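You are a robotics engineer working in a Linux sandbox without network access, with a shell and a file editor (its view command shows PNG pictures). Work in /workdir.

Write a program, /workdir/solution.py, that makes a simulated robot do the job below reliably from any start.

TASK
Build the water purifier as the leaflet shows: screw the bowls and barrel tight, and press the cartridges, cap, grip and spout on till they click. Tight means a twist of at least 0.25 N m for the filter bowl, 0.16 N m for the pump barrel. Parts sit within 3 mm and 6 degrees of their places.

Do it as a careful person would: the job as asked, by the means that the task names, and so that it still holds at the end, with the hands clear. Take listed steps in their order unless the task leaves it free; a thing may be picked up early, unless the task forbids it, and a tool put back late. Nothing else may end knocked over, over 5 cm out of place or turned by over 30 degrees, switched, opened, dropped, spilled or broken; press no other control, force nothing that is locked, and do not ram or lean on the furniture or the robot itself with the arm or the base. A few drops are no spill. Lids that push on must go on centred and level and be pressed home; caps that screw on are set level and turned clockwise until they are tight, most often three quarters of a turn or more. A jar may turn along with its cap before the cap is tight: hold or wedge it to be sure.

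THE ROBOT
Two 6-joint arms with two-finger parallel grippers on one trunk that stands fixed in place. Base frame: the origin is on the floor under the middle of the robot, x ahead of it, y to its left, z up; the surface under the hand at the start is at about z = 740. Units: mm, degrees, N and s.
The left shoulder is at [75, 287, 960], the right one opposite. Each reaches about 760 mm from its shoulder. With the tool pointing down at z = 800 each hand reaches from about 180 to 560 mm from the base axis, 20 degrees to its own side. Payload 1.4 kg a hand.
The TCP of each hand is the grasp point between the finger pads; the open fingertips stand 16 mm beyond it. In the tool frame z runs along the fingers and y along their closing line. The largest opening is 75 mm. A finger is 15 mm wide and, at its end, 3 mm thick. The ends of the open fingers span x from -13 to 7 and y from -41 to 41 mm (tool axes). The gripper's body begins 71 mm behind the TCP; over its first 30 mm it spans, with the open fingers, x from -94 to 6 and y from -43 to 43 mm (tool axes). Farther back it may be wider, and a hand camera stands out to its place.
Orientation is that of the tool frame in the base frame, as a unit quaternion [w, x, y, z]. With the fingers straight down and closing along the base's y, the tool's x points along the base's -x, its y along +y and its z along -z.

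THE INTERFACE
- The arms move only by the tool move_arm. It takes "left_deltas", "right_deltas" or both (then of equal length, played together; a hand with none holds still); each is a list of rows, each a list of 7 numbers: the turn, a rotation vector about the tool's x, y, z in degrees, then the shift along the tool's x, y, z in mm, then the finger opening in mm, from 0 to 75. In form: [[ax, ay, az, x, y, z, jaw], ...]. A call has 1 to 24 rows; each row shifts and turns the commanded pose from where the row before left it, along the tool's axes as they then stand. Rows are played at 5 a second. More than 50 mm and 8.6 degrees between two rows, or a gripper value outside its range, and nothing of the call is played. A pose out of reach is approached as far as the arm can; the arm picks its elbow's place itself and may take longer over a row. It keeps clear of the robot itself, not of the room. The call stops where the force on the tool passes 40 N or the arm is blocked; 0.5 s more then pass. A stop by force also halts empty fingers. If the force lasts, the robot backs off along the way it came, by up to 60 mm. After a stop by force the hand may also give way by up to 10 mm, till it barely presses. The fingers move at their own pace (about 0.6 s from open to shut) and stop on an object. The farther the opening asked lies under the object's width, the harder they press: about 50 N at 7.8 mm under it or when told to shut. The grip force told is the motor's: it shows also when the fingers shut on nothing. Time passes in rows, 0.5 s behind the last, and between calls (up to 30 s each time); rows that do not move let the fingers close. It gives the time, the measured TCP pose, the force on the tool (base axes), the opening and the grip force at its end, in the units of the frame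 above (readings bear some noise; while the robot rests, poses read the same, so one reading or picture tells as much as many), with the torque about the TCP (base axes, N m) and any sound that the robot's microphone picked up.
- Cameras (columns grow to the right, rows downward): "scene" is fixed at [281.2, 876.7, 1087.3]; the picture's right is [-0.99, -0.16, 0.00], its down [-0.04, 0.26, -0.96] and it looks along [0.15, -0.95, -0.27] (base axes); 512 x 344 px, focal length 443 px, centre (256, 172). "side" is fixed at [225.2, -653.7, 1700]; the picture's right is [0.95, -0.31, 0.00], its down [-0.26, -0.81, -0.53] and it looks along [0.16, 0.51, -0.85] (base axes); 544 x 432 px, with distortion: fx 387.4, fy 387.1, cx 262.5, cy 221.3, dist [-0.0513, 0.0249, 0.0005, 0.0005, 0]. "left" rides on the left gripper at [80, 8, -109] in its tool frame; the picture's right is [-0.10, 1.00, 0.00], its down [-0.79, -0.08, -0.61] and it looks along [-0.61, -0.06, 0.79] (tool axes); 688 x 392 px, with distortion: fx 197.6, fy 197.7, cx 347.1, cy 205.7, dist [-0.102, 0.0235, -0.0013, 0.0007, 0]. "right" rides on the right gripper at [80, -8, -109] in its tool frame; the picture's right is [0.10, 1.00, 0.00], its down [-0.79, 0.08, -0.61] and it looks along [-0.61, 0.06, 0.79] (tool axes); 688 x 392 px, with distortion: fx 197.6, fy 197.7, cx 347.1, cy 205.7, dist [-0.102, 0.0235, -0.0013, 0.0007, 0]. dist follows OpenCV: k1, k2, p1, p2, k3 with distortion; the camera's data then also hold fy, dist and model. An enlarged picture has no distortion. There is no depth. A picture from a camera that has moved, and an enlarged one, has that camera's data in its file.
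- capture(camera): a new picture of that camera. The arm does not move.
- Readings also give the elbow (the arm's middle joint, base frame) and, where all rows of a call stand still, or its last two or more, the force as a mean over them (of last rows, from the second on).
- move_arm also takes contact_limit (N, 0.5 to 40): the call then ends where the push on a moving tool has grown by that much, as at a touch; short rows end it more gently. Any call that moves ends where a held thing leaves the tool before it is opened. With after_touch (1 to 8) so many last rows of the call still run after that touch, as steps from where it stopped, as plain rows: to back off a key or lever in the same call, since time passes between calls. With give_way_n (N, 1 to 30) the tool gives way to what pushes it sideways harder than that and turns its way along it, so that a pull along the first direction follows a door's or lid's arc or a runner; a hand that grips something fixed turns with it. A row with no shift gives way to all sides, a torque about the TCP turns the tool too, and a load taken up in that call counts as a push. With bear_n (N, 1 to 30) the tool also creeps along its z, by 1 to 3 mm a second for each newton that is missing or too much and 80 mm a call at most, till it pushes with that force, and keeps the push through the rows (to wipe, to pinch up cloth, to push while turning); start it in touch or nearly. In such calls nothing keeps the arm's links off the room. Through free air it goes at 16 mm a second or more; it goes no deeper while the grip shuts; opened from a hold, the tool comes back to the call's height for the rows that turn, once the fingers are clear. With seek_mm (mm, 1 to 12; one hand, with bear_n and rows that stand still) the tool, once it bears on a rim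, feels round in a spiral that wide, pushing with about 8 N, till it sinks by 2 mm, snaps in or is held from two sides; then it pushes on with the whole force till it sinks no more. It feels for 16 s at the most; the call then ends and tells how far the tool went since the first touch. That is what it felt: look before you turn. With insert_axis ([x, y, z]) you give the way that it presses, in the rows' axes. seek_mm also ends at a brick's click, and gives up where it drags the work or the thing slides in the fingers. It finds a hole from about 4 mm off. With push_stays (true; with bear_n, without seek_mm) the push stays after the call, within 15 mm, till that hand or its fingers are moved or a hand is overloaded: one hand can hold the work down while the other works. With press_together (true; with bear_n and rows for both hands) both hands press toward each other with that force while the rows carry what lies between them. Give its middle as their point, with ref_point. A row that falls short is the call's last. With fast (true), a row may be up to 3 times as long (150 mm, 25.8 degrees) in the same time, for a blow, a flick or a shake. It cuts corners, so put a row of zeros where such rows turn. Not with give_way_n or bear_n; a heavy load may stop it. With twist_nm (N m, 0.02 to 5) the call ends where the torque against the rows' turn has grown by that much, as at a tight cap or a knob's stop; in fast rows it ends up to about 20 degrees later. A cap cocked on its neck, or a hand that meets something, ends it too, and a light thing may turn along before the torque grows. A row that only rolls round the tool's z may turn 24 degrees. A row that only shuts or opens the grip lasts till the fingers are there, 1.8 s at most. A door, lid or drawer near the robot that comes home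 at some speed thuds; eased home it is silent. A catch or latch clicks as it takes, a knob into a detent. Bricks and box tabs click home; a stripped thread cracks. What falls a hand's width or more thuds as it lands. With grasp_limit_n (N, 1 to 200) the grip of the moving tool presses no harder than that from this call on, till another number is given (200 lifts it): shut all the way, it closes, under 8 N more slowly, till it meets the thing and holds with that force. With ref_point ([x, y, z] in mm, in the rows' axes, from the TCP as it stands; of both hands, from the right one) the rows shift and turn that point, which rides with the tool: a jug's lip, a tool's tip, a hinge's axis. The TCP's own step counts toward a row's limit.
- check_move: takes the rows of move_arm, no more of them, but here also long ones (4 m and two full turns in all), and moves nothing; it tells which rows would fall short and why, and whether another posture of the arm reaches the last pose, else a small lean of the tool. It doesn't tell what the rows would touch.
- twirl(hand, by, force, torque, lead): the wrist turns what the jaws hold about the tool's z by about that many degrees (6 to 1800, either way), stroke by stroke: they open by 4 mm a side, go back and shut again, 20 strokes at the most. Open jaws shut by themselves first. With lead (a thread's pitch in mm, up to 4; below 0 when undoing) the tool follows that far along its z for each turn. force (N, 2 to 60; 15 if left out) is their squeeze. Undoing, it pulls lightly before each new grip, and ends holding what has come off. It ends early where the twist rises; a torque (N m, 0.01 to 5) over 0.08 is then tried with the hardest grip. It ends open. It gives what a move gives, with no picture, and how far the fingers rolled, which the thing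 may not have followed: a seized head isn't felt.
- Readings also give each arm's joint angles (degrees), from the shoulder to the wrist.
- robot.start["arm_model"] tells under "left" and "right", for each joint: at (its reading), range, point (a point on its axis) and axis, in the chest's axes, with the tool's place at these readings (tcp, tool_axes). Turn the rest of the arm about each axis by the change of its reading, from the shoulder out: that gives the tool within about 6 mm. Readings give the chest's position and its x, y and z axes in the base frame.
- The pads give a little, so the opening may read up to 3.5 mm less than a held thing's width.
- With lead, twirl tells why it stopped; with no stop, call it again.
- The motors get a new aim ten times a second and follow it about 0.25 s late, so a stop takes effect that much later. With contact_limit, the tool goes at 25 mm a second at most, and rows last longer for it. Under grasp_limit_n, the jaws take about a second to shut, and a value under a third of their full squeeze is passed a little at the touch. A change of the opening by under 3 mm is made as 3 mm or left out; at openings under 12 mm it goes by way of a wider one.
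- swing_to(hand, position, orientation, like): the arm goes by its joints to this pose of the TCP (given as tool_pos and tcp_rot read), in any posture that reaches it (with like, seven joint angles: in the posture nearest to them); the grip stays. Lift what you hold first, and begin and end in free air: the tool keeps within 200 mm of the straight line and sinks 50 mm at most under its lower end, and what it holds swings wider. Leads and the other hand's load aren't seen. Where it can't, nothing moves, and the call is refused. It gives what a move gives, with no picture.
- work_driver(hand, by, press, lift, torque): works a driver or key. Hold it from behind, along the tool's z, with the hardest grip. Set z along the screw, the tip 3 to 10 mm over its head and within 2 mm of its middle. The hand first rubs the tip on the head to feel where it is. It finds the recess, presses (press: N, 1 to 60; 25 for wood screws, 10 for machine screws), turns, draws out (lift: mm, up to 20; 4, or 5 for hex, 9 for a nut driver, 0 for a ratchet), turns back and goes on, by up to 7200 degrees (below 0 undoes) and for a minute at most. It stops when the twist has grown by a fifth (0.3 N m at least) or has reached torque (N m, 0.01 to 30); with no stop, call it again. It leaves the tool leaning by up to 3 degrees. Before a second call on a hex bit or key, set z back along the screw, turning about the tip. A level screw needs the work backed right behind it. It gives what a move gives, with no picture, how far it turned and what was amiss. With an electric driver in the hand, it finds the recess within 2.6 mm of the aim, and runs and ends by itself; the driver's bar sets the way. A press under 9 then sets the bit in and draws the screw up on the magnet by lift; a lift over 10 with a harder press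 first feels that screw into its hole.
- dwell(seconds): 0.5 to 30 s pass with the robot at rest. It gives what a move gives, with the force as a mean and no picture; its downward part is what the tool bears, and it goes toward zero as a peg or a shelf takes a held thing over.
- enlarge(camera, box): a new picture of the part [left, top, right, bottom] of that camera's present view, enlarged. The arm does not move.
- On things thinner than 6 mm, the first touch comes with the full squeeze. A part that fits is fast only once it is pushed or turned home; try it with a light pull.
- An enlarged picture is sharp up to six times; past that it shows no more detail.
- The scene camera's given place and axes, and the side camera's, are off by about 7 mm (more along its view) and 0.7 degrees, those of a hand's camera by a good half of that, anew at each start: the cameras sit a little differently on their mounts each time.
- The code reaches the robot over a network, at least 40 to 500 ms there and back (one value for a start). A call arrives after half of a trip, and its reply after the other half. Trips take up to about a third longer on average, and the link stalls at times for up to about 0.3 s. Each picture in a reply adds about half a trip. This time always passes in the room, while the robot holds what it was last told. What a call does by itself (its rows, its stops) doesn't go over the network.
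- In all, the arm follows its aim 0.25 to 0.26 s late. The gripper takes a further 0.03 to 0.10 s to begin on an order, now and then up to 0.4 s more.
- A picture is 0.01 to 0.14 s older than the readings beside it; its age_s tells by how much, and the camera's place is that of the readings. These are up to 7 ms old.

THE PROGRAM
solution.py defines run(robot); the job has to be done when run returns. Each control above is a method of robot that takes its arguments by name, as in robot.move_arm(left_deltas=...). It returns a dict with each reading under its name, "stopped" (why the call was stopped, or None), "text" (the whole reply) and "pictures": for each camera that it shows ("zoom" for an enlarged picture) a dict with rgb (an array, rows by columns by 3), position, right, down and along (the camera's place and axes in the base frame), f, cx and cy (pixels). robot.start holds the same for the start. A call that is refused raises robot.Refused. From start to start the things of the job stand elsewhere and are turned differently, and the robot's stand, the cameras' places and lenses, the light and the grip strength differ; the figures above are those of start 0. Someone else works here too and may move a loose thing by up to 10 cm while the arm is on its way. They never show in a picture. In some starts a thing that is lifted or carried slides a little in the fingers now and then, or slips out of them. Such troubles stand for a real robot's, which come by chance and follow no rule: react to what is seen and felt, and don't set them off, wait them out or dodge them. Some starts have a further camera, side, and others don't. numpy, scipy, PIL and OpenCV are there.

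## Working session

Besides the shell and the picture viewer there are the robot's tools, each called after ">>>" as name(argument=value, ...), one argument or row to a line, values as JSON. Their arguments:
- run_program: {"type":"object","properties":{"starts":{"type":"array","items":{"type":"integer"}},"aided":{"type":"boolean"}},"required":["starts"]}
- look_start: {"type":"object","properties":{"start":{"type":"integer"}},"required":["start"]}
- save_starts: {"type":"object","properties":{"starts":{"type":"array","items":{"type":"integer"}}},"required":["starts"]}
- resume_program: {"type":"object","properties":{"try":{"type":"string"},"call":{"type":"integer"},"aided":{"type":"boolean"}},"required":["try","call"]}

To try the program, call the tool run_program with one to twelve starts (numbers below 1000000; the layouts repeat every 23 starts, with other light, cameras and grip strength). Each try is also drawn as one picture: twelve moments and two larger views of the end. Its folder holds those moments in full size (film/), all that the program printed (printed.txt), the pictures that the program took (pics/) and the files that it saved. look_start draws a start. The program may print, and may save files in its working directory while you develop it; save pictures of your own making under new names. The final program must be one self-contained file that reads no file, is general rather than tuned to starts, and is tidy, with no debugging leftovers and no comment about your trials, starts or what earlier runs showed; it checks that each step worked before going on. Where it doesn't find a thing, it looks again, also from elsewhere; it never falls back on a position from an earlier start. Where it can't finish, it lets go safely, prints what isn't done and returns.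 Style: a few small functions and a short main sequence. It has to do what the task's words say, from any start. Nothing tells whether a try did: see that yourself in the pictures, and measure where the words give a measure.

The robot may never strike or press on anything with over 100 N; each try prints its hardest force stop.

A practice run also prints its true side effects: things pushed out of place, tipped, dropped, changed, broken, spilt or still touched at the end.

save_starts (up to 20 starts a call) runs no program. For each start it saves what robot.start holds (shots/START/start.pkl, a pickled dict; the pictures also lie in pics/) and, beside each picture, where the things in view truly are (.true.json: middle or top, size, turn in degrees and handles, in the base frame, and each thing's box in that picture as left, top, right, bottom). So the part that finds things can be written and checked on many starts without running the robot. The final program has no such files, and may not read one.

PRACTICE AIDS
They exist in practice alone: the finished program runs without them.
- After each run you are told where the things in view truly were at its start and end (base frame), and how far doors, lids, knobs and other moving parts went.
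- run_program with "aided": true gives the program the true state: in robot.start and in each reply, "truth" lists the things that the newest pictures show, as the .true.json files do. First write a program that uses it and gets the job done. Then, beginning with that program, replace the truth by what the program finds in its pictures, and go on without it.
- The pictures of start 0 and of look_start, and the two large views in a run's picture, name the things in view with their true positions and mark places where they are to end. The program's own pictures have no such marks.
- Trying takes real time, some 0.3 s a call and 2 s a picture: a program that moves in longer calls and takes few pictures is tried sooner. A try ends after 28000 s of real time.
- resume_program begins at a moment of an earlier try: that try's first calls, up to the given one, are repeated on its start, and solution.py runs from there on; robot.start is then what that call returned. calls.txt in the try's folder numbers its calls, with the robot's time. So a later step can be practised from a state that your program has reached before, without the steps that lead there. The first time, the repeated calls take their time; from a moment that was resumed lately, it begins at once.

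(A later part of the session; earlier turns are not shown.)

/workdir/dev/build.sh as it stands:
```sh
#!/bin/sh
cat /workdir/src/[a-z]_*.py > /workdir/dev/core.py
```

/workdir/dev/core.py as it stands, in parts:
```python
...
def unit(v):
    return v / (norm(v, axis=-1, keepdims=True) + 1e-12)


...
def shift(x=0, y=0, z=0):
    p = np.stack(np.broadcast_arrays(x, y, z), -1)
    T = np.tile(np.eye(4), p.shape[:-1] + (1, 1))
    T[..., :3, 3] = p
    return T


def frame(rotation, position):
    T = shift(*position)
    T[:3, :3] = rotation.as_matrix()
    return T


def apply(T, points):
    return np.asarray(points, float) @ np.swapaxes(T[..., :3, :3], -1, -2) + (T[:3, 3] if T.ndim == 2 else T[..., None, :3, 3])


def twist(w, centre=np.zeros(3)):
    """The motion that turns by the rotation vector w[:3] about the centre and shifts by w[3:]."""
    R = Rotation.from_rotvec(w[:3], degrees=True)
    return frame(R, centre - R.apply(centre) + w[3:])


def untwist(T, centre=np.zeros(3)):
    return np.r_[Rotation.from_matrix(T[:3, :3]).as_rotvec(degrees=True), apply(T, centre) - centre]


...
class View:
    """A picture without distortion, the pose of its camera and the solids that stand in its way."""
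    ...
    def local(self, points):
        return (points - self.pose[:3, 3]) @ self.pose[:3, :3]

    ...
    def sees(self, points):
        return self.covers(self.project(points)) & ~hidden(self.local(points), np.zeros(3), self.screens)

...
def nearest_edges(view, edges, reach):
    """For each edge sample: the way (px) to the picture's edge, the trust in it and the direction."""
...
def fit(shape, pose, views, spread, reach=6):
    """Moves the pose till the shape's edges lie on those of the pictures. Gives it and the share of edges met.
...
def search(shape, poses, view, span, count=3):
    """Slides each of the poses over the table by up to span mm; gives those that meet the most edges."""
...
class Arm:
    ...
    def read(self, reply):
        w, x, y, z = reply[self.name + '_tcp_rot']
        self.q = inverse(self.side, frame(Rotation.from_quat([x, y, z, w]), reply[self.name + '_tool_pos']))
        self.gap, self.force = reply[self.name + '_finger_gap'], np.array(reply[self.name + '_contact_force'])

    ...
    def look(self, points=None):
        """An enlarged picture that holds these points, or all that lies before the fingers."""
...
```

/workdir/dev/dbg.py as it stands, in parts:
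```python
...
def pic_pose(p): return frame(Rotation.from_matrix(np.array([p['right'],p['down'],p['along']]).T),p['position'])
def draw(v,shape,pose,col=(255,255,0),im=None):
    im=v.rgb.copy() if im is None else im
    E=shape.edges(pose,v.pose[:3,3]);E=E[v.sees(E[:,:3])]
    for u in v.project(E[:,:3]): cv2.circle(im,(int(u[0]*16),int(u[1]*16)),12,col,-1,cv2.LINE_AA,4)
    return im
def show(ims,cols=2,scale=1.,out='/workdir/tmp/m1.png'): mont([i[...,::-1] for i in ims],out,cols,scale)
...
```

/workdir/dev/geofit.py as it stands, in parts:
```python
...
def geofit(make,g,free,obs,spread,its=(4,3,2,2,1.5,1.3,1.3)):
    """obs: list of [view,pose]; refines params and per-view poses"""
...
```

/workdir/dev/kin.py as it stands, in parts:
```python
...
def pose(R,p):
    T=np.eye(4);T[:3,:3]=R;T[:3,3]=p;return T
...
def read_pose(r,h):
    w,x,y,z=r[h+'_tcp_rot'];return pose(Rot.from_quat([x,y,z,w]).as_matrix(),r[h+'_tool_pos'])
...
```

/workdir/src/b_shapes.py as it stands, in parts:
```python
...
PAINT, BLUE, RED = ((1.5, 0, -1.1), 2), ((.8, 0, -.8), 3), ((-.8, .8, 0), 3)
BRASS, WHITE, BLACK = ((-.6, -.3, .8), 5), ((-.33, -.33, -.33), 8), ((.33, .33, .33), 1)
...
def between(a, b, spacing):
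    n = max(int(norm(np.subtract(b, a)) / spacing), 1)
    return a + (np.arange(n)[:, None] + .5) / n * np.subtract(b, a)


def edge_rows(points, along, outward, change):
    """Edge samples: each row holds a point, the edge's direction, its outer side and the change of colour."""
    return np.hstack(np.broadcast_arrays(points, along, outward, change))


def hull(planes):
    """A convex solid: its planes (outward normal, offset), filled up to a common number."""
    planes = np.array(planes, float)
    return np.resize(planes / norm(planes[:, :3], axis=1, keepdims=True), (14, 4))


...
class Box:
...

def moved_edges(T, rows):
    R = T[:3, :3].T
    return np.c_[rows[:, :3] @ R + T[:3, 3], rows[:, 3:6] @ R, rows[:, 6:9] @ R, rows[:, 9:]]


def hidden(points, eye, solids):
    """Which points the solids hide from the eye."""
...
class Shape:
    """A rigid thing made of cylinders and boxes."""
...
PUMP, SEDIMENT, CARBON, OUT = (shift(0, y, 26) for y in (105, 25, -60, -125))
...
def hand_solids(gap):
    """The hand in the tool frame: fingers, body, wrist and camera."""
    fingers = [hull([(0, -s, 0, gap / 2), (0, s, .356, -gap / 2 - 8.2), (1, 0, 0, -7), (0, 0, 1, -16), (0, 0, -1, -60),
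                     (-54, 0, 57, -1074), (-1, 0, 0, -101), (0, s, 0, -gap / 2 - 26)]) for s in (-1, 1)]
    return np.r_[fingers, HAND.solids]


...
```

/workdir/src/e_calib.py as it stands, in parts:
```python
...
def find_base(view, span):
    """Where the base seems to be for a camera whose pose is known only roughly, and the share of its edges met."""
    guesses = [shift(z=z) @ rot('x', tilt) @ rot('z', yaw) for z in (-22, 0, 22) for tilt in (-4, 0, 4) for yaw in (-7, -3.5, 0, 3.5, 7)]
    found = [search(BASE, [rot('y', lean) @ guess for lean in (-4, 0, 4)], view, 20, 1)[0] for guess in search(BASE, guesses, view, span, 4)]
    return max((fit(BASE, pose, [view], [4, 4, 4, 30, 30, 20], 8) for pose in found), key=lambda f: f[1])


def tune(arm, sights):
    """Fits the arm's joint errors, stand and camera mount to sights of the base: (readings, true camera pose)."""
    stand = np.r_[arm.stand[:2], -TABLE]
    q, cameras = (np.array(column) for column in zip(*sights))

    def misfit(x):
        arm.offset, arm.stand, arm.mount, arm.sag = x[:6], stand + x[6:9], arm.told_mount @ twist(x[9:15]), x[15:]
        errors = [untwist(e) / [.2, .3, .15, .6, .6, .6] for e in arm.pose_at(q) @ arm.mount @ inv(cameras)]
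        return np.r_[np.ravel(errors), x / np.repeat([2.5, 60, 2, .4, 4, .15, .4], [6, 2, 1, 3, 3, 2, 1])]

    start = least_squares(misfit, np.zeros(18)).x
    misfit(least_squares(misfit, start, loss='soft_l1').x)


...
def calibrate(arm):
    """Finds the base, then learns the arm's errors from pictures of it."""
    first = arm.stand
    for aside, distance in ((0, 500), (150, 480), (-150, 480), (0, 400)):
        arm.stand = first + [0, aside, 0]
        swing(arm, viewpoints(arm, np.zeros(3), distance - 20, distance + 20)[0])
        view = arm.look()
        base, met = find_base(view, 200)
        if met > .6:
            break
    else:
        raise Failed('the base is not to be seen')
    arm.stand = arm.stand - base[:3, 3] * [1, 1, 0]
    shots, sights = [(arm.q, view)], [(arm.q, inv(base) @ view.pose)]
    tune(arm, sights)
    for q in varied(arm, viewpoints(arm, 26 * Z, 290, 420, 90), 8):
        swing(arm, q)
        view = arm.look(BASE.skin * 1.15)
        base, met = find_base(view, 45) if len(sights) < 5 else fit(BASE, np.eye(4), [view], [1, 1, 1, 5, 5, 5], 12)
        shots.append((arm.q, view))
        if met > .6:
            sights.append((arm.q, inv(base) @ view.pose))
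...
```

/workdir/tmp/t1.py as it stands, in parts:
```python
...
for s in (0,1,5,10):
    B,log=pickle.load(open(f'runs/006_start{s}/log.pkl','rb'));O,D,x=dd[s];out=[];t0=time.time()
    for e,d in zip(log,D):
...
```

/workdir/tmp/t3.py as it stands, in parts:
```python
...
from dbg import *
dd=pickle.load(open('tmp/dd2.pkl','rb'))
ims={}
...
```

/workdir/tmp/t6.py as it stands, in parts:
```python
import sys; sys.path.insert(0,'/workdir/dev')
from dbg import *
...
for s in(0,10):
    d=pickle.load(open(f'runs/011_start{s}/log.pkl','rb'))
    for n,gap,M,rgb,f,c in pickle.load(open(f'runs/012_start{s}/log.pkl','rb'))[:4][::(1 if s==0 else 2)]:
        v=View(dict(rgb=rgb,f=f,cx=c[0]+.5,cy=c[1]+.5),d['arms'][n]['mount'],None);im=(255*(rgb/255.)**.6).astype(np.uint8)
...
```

View /workdir/tmp/m1.png

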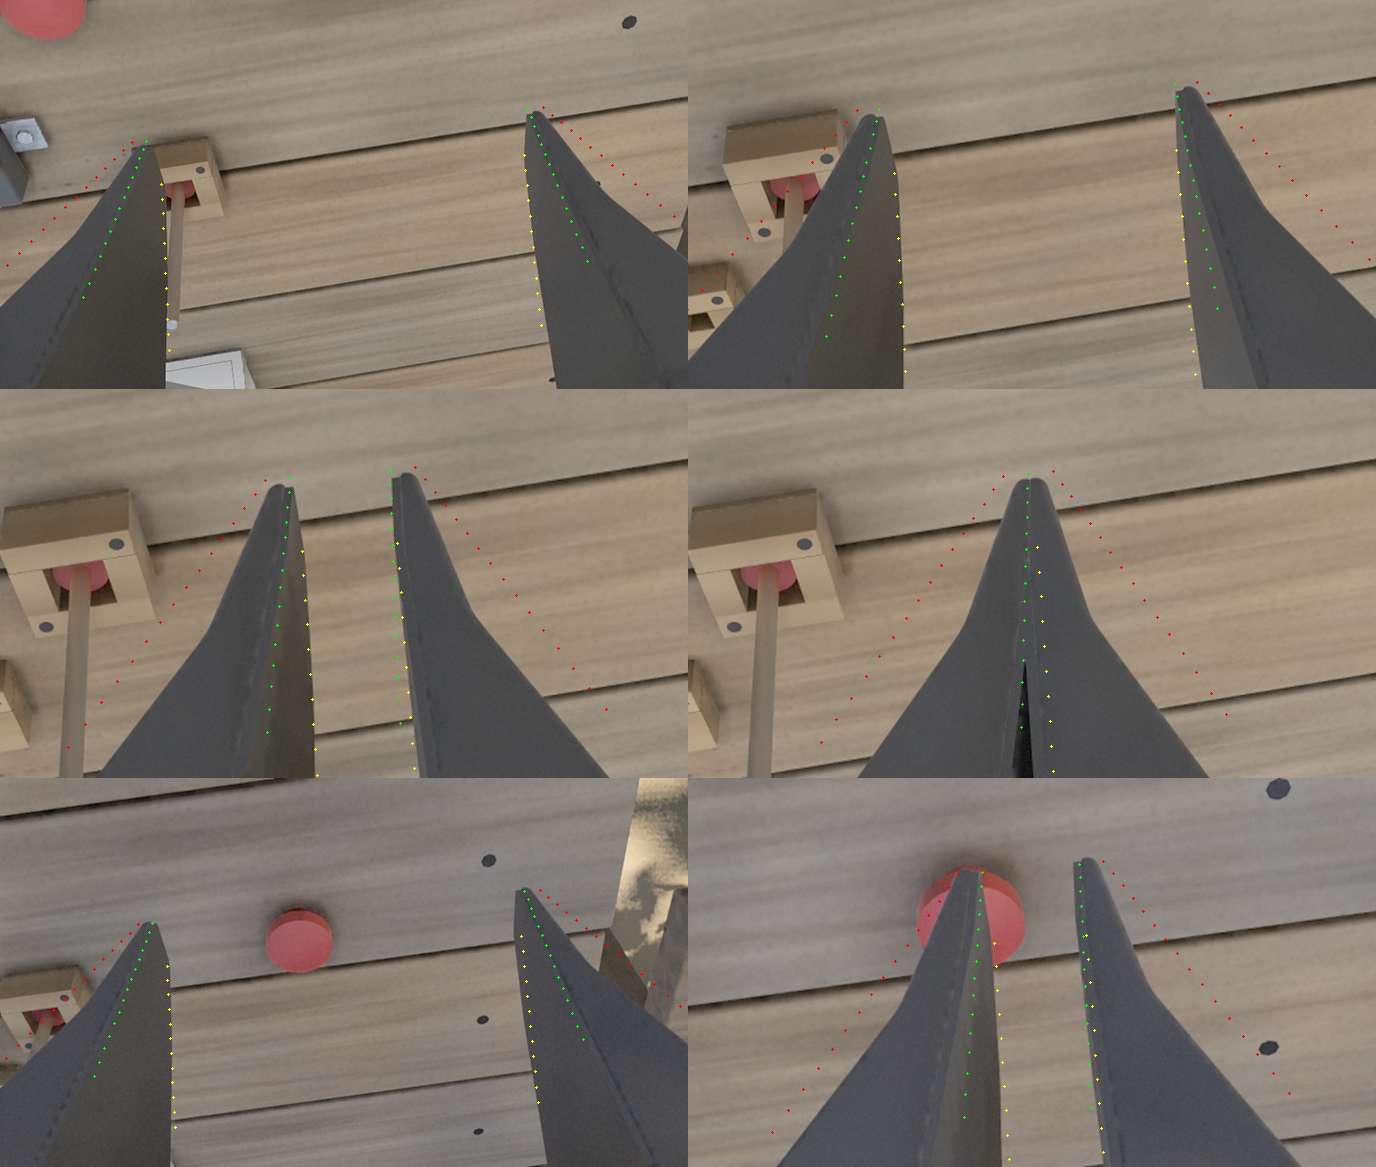

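```bash
cd /workdir; cat > tmp/t7.py <<'E'
import sys; sys.path.insert(0,'/workdir/dev')
from geofit import *
class Outline:
    def __init__(s,gap,a,b,c,d,e,f,g,h,i,zt):
        rows=[]
        for k in(-1,1):
            for p,q,o in(((6.5,a,14.5),(6.5,b,-9),(0,1,0)),((6.5,c,-14),(6.5,d,-26),(0,1,0)),((5.5,i,zt),(-2,i,zt),(0,0,1)),((e,i,14),(f,g,-8),(-1,0,1)),((h,.3,zt),(h,2.2,zt),(0,0,1))):
                p,q=(np.array([p,q])+[0,gap/2,0])*[1,k,1]
                rows.append(edge_rows(between(p,q,1.21 if p[2]!=q[2] else .61),unit(q-p),np.array(o)*[1,k,1],PAINT[0]))
        s.rows=np.vstack(rows);s.solid=hull([(0,0,1,999)]);s.skin=np.zeros((1,3))
    def edges(s,eye): return s.rows
dd=pickle.load(open('tmp/dd2.pkl','rb'))
g=dict(a=2.3,b=5.,c=6.2,d=11,e=-4,f=-28,g=0,h=6.3,i=0,zt=16);D=[]
for s in(0,1,5,10):
    d=pickle.load(open(f'runs/011_start{s}/log.pkl','rb'))
    for n,gap,M,rgb,f,c in pickle.load(open(f'runs/012_start{s}/log.pkl','rb')):
        if gap>30:
            M32=M@twist(dd[s][2][3:].reshape(2,15)[int(n=='right'),6:12])
            D.append((s,n,gap,View(dict(rgb=rgb,f=f,cx=c[0]+.5,cy=c[1]+.5),M32,hull([(0,0,1,999)])[None]),d['arms'][n]['mount']))
for G in(75,40):
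    mk=lambda **g:Shape(Outline(G,**g))
    obs=[[v,fit(Shape(Outline(gap,**g)),I,[v],[.4,.4,.4,3,3,3],16)[0]] for s,n,gap,v,_ in D if abs(gap-G)<5]
    print([round(gap,1) for s,n,gap,v,_ in D if abs(gap-G)<5])
    for it in range(2): g=geofit(mk,g,['a','b','c','d','e','f','h'],obs,[.4,.4,.4,3,3,3],(6,6,4,3,2,1.5,1.3))
    W=np.array([untwist(p) for v,p in obs]);print(W,W.mean(0))
    if G==75: ims=[draw(v,mk(**g),p) for v,p in obs[:4:2]]
show(ims)
E
python3 tmp/t7.py
```

```text
[75.0, 75.0, 75.1, 75.1, 75.1, 75.1, 75.0, 75.0]
0.81 {'a': 2.56, 'b': 6.7, 'c': 8.15, 'd': 13.17, 'e': -7.56, 'f': -24.79, 'h': 7.48}
0.83 {'a': 2.71, 'b': 6.85, 'c': 8.35, 'd': 13.37, 'e': -7.36, 'f': -24.64, 'h': 6.11}
[[-0.13  0.02 -0.21 -0.65 -0.17 -0.45]
 [-0.25 -0.1   0.13  0.62  0.87 -4.74]
 [-0.01 -0.02  0.14 -1.28 -0.29  1.68]
 [ 0.09 -0.25  0.15  2.41  0.67 -7.53]
 [-0.08 -0.24  0.03  0.89 -0.55 -6.44]
 [-0.08 -0.22  0.2  -0.46  0.75  0.41]
 [ 0.23 -0.22 -0.32 -2.75 -0.12 -0.06]
 [-0.2  -0.33  0.02  0.64  0.01 -7.85]] [-0.05 -0.17  0.02 -0.07  0.15 -3.12]
[39.9, 39.9, 40.0, 40.0, 40.0, 40.0, 40.0, 40.0]
0.76 {'a': 2.96, 'b': 7.17, 'c': 8.73, 'd': 13.78, 'e': -7.32, 'f': -23.77, 'h': 6.44}
0.76 {'a': 3.02, 'b': 7.24, 'c': 8.83, 'd': 13.88, 'e': -7.17, 'f': -23.63, 'h': 6.53}
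[[-0.19  0.19 -0.19 -1.05 -0.23 -0.41]
 [-0.25  0.01  0.06  0.39  0.91 -4.94]
 [-0.02 -0.04  0.05 -1.67 -0.41  1.54]
 [ 0.15 -0.12  0.16  2.02  0.67 -7.49]
 [-0.13 -0.11  0.05  0.57 -0.53 -6.6 ]
 [-0.02 -0.1   0.16 -0.81  0.75  0.38]
 [ 0.17 -0.   -0.29 -3.09 -0.11 -0.17]
 [-0.16 -0.21  0.02  0.42  0.07 -8.01]] [-0.06 -0.05  0.   -0.4   0.14 -3.21]
```

View /workdir/tmp/m1.png

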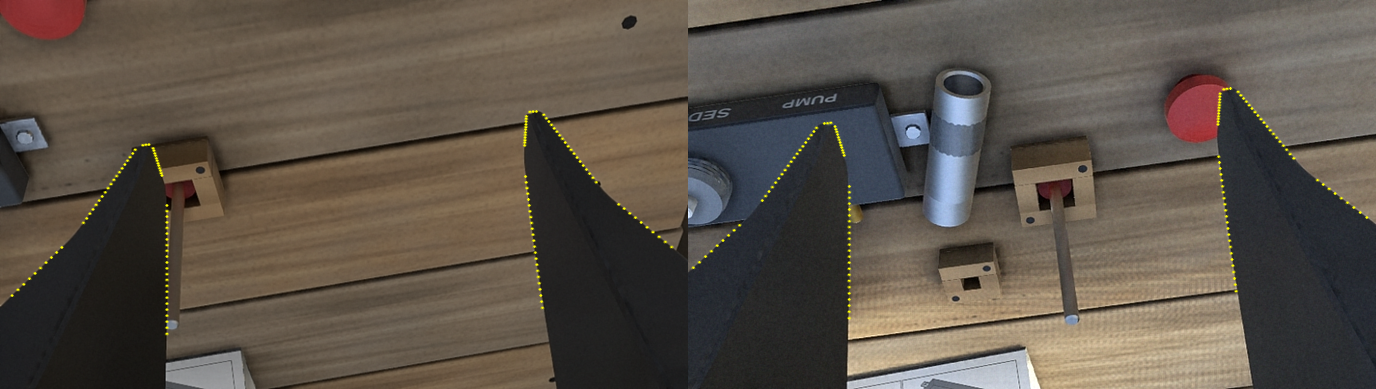

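```bash
cd /workdir; python3 - <<'E'
s=open('/workdir/src/b_shapes.py').read()
s=s.replace("def moved_edges","""class Fingertips:
    \"\"\"The outline of the open fingers as the hand's camera sees it, in the tool frame.\"\"\"
    middle = np.zeros(3)
    lines = [((6.5, 40.2, 14.5), (6.5, 44.4, -9), Y), ((6.5, 45.9, -14), (6.5, 50.9, -26), Y), ((5.5, 37.5, 16), (-2, 37.5, 16), Z),
             ((-7.3, 37.5, 14), (-24.6, 37.5, -8), Z - X), ((6.2, 37.8, 16), (6.2, 39.7, 16), Z)]

    def edges(self, pose, eye):
        return moved_edges(pose, np.vstack([edge_rows(between(a * m, b * m, 1 if a[2] != b[2] else .4), unit(b * m - a * m), out * m, PAINT[0])
                                            for a, b, out in self.lines for m in (X + Y + Z, X - Y + Z)]))


def moved_edges""")
s=s.replace("(0, s, .356, -gap / 2 - 8.2)","(0, s, .3, -gap / 2 - 7.5)").replace("(-54, 0, 57, -1074)","(-54, 0, 57, -1180)")
open('/workdir/src/b_shapes.py','w').write(s)
s=open('/workdir/src/e_calib.py').read()
s=s.replace("def tune(arm","""def measure_mount(arm):
    \"\"\"Learns where the camera sits on the hand from a picture of the fingertips.\"\"\"
    view = arm.look(apply(arm.pose, [(0, y, z) for y in (-55, 55) for z in (-25, 30)]))
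    view.pose, view.screens = np.eye(4), view.screens[:0]
    guesses = search(Fingertips(), shift(z=np.arange(-12, 13, 4)) @ inv(arm.told_mount), view, 14)
    hand, met = max((fit(Fingertips(), guess, [view], [.3, .3, .3, 5, 5, 5], 8) for guess in guesses), key=lambda f: f[1])
    if met > .55:
        arm.mount = inv(hand)
    return met > .55


def tune(arm""")
s=s.replace("""arm.offset, arm.stand, arm.mount, arm.sag = x[:6], stand + x[6:9], arm.told_mount @ twist(x[9:15]), x[15:]""","""arm.offset, arm.stand, arm.mount, arm.sag = x[:6], stand + x[6:9], twist(x[9:15], 10 * Z) @ mount, x[15:]""")
s=s.replace("def tune(arm, sights)","def tune(arm, sights, mount)").replace("tune(arm, sights)\n","tune(arm, sights, mount)\n").replace("[2.5, 60, 2, .4, 4, .15, .4]","[2.5, 60, 1, .3, .4, .15, .4]")
s=s.replace("""        view = arm.look()
        base, met = find_base(view, 200)
        if met > .6:
            break
""","""        if measure_mount(arm):
            view = arm.look()
            base, met = find_base(view, 200)
            if met > .6:
                break
""").replace("    shots, sights = [(arm.q, view)]","    mount, shots, sights = arm.mount, [(arm.q, view)]")
open('/workdir/src/e_calib.py','w').write(s)
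E
dev/build.sh; cat > tmp/t8.py <<'E'
import sys; sys.path.insert(0,'/workdir/dev')
from geofit import *
import kin
C=Cylinder
def base(W,L,H,z0,bev,tw,tl,th,rP,zP,rp,hp,ro,ho,ri,rB,rb,hb,rs,hs):
    return Shape(Box((-W,-L,z0),(W,L,H),PAINT,bevel=bev),Box((-tw,143,0),(tw,tl,th),BLUE),Box((-tw,-tl,0),(tw,-143,th),BLUE),
    C(rP,zP,10,BRASS,PUMP,(1,0)),C(rp,10,hp,BRASS,PUMP,(0,1)),C(ro,0,ho,BRASS,OUT,bores=(0,ri)),
    *[p for b in(SEDIMENT,CARBON) for p in(C(rB,0,12,WHITE,b,(0,0)),C(rb,12,hb,WHITE,b,(0,1)),C(rs,18,hs,WHITE,b,(0,1)))])
g=dict(W=36,L=145,H=26,z0=0,bev=2,tw=12,tl=167,th=3,rP=10.9,zP=0,rp=9.5,hp=14,ro=12,ho=18,ri=6,rB=20.5,rb=19,hb=18,rs=4.8,hs=28.3)
dd=pickle.load(open('tmp/dd2.pkl','rb'));obs=[]
for s in (0,1,5,10):
    B,log=pickle.load(open(f'runs/006_start{s}/log.pkl','rb'));O,D,x=dd[s]
    for e,d in zip(log,D):
        T=pic_pose(e['zoom']);obs.append([View(e['zoom'],d['v'],hand_solids(75)[:3]@inv(kin.read_pose(e['r'],e['h']))@T),I])
g=geofit(base,g,[k for k in g if k not in('ho',)],obs,[1,1,1,3,3,3],(3,2,2,1.5,1.3,1.3,1.3))
print(np.mean([untwist(p) for v,p in obs],0))
# residuals by piece and edge kind
S=base(**g);res={}
for v,p in obs:
    eye=apply(inv(p),v.pose[:3,3])
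    for i,pc in enumerate(S.pieces):
        R=pc.edges(eye);R=R[~hidden(R[:,:3],eye,S.solids)];E=moved_edges(p,R);ok=v.sees(E[:,:3])
        if not ok.any(): continue
        d,w,n=nearest_edges(v,E[ok],2);d=d*v.local(E[ok,:3])[:,2]/v.f
        for r,a,b in zip(R[ok],d,w):
            k=(i,'flank' if abs(r[5])>.9 else 'z%d'%round(r[2]),'any' if not r[9:].any() else 'pol')+((('x' if abs(r[3])>.9 else 'y')+str(int(np.sign(r[0] if abs(r[3])<.9 else r[1]))),) if i==0 else ())
            res.setdefault(k,[]).append((a,b))
for k,v in sorted(res.items()):
    v=np.array(v)
    if len(v)>250: print(k,len(v),'trust %.2f'%v[:,1].mean(),np.percentile(v[v[:,1]>.4,0],[16,50,84]))
E
python3 tmp/t8.py
```

```text
0.78 {'W': 36.46, 'L': 144.54, 'H': 25.75, 'z0': 0.88, 'bev': 2.06, 'tw': 11.13, 'tl': 166.47, 'th': 4.38, 'rP': 10.82, 'zP': 0.19, 'rp': 9.55, 'hp': 14.21, 'ro': 11.85, 'ri': 6.37, 'rB': 20.52, 'rb': 19.06, 'hb': 18.2, 'rs': 4.99, 'hs': 28.41}
[ 0.04 -0.07  0.    0.17  0.09 -0.56]
(0, 'flank', 'pol', 'y-1') 589 trust 0.82 [-0.55 -0.03  0.18]
(0, 'z1', 'pol', 'y-1') 1034 trust 0.66 [-0.19  0.02  0.36]
(0, 'z2', 'pol', 'y-1') 4787 trust 0.59 [-0.12  0.1   3.27]
(0, 'z24', 'pol', 'x1') 253 trust 0.79 [-0.11  0.07  0.52]
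(0, 'z25', 'pol', 'x-1') 513 trust 0.85 [-0.11  0.02  0.15]
(0, 'z25', 'pol', 'x1') 756 trust 0.79 [-0.27 -0.05  0.15]
(0, 'z25', 'pol', 'y1') 4862 trust 0.82 [-0.15  0.    0.37]
(1, 'z4', 'pol') 499 trust 0.68 [-0.13  0.02  0.24]
(2, 'z4', 'pol') 477 trust 0.72 [-0.16  0.01  0.31]
(3, 'flank', 'pol') 512 trust 0.96 [-0.18  0.02  0.19]
(3, 'z26', 'pol') 1552 trust 0.96 [-0.2  -0.02  0.1 ]
(4, 'flank', 'pol') 256 trust 0.95 [-0.26  0.01  0.45]
(4, 'z40', 'any') 1439 trust 0.89 [-0.08  0.01  0.11]
(4, 'z40', 'pol') 1505 trust 0.95 [-0.1  -0.01  0.08]
(5, 'flank', 'pol') 1024 trust 0.92 [-0.69 -0.28  0.01]
(5, 'z26', 'pol') 1597 trust 0.90 [-0.41 -0.19 -0.06]
(5, 'z44', 'any') 4936 trust 0.98 [-0.16  0.15  1.28]
(5, 'z44', 'pol') 1720 trust 0.90 [-0.07  0.15  0.42]
(6, 'flank', 'pol') 765 trust 0.96 [-0.09 -0.    0.09]
(7, 'flank', 'pol') 255 trust 0.96 [0.02 0.81 1.19]
(7, 'z44', 'any') 2172 trust 0.92 [-0.08 -0.    0.13]
(7, 'z44', 'pol') 2288 trust 0.95 [-0.1  -0.02  0.08]
(8, 'flank', 'pol') 504 trust 0.90 [-0.15  0.02  0.14]
(8, 'z54', 'any') 997 trust 0.94 [-0.38  0.04  0.22]
(8, 'z54', 'pol') 1010 trust 0.99 [-0.2  -0.03  0.24]
(9, 'flank', 'pol') 757 trust 0.94 [-0.1  -0.    0.08]
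(10, 'flank', 'pol') 251 trust 0.96 [-0.13  0.64  1.1 ]
(10, 'z44', 'any') 2161 trust 0.93 [-0.09 -0.    0.12]
(10, 'z44', 'pol') 2217 trust 0.92 [-0.11 -0.01  0.11]
(11, 'flank', 'pol') 498 trust 0.86 [-0.23  0.01  0.14]
(11, 'z54', 'any') 982 trust 0.94 [-0.45  0.02  0.19]
(11, 'z54', 'pol') 1004 trust 0.99 [-0.21 -0.01  0.25]
```

```bash
cd /workdir; ls; ls src dev runs; wc -l src/*; cat dev/build.sh; cat solution.py
```

```text
dev
pics
runs
shots
solution.py
src
start0
tmp
dev:
__pycache__
basefit.py
build.sh
core.py
dbg.py
fit.py
geo.py
geofit.py
kin.py
kinfit.py
kinfit2.py
mont.py
util.py
vis.py

runs:
002_start0
004_start0
005_start0
006_start0
006_start1
006_start10
006_start5
007_start0
007_start6
007_start8
008_start5
009_start1
010_start1
010_start10
010_start5
011_start0
011_start1
011_start10
011_start2
011_start3
011_start5
012_start0
012_start1
012_start10
012_start5

src:
a_head.py
b_shapes.py
c_view.py
d_arm.py
e_calib.py
   74 src/a_head.py
  145 src/b_shapes.py
  109 src/c_view.py
  145 src/d_arm.py
  106 src/e_calib.py
  579 total
#!/bin/sh
cat /workdir/src/[a-z]_*.py > /workdir/dev/core.py
import sys,time; sys.path.insert(0,'/workdir/dev')
from dbg import *
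def run(robot):
    arms=[Arm(robot,n) for n in('left','right')];log=[]
    for a in arms:
        swing(a,viewpoints(a,a.stand+[400,330*a.side,TABLE],400,460)[0])
        for jaw in(75,40,12,0):
            r=a.grip(jaw);a.grip(jaw)
            v=a.look(apply(a.pose,[[0,s*(jaw/2+15),z] for s in(-1,1) for z in(25,-25)]))
            log.append((a.name,a.gap,a.told_mount,v.rgb,v.f,v.centre))
        a.grip(75)
    print(list(robot.enlarge(camera='left',box=[0,0,300,200]).keys()))
    # how near may the two hands come, and what happens to the aim after a stop
    L,R=arms
    for a in arms: a.stand=np.array([0,0,-740.])
    def T(a,d,z): return shift(380,a.side*d,z)@rot('z',-90*a.side)@rot('y',115)
    for a in arms: swing(a,a.joints(T(a,120,200)))
    L.move(T(L,0,170),within=2)
    for d in(80,40,20,0):
        r=R.move(T(R,d,230),within=2);print(d,untwist(inv(T(R,d,230))@R.pose),R.force,r['stopped'],r['text'][:r['text'].find('time')][:200])
    robot.capture(camera='side')
    pickle.dump(log,open('log.pkl','wb'))
```

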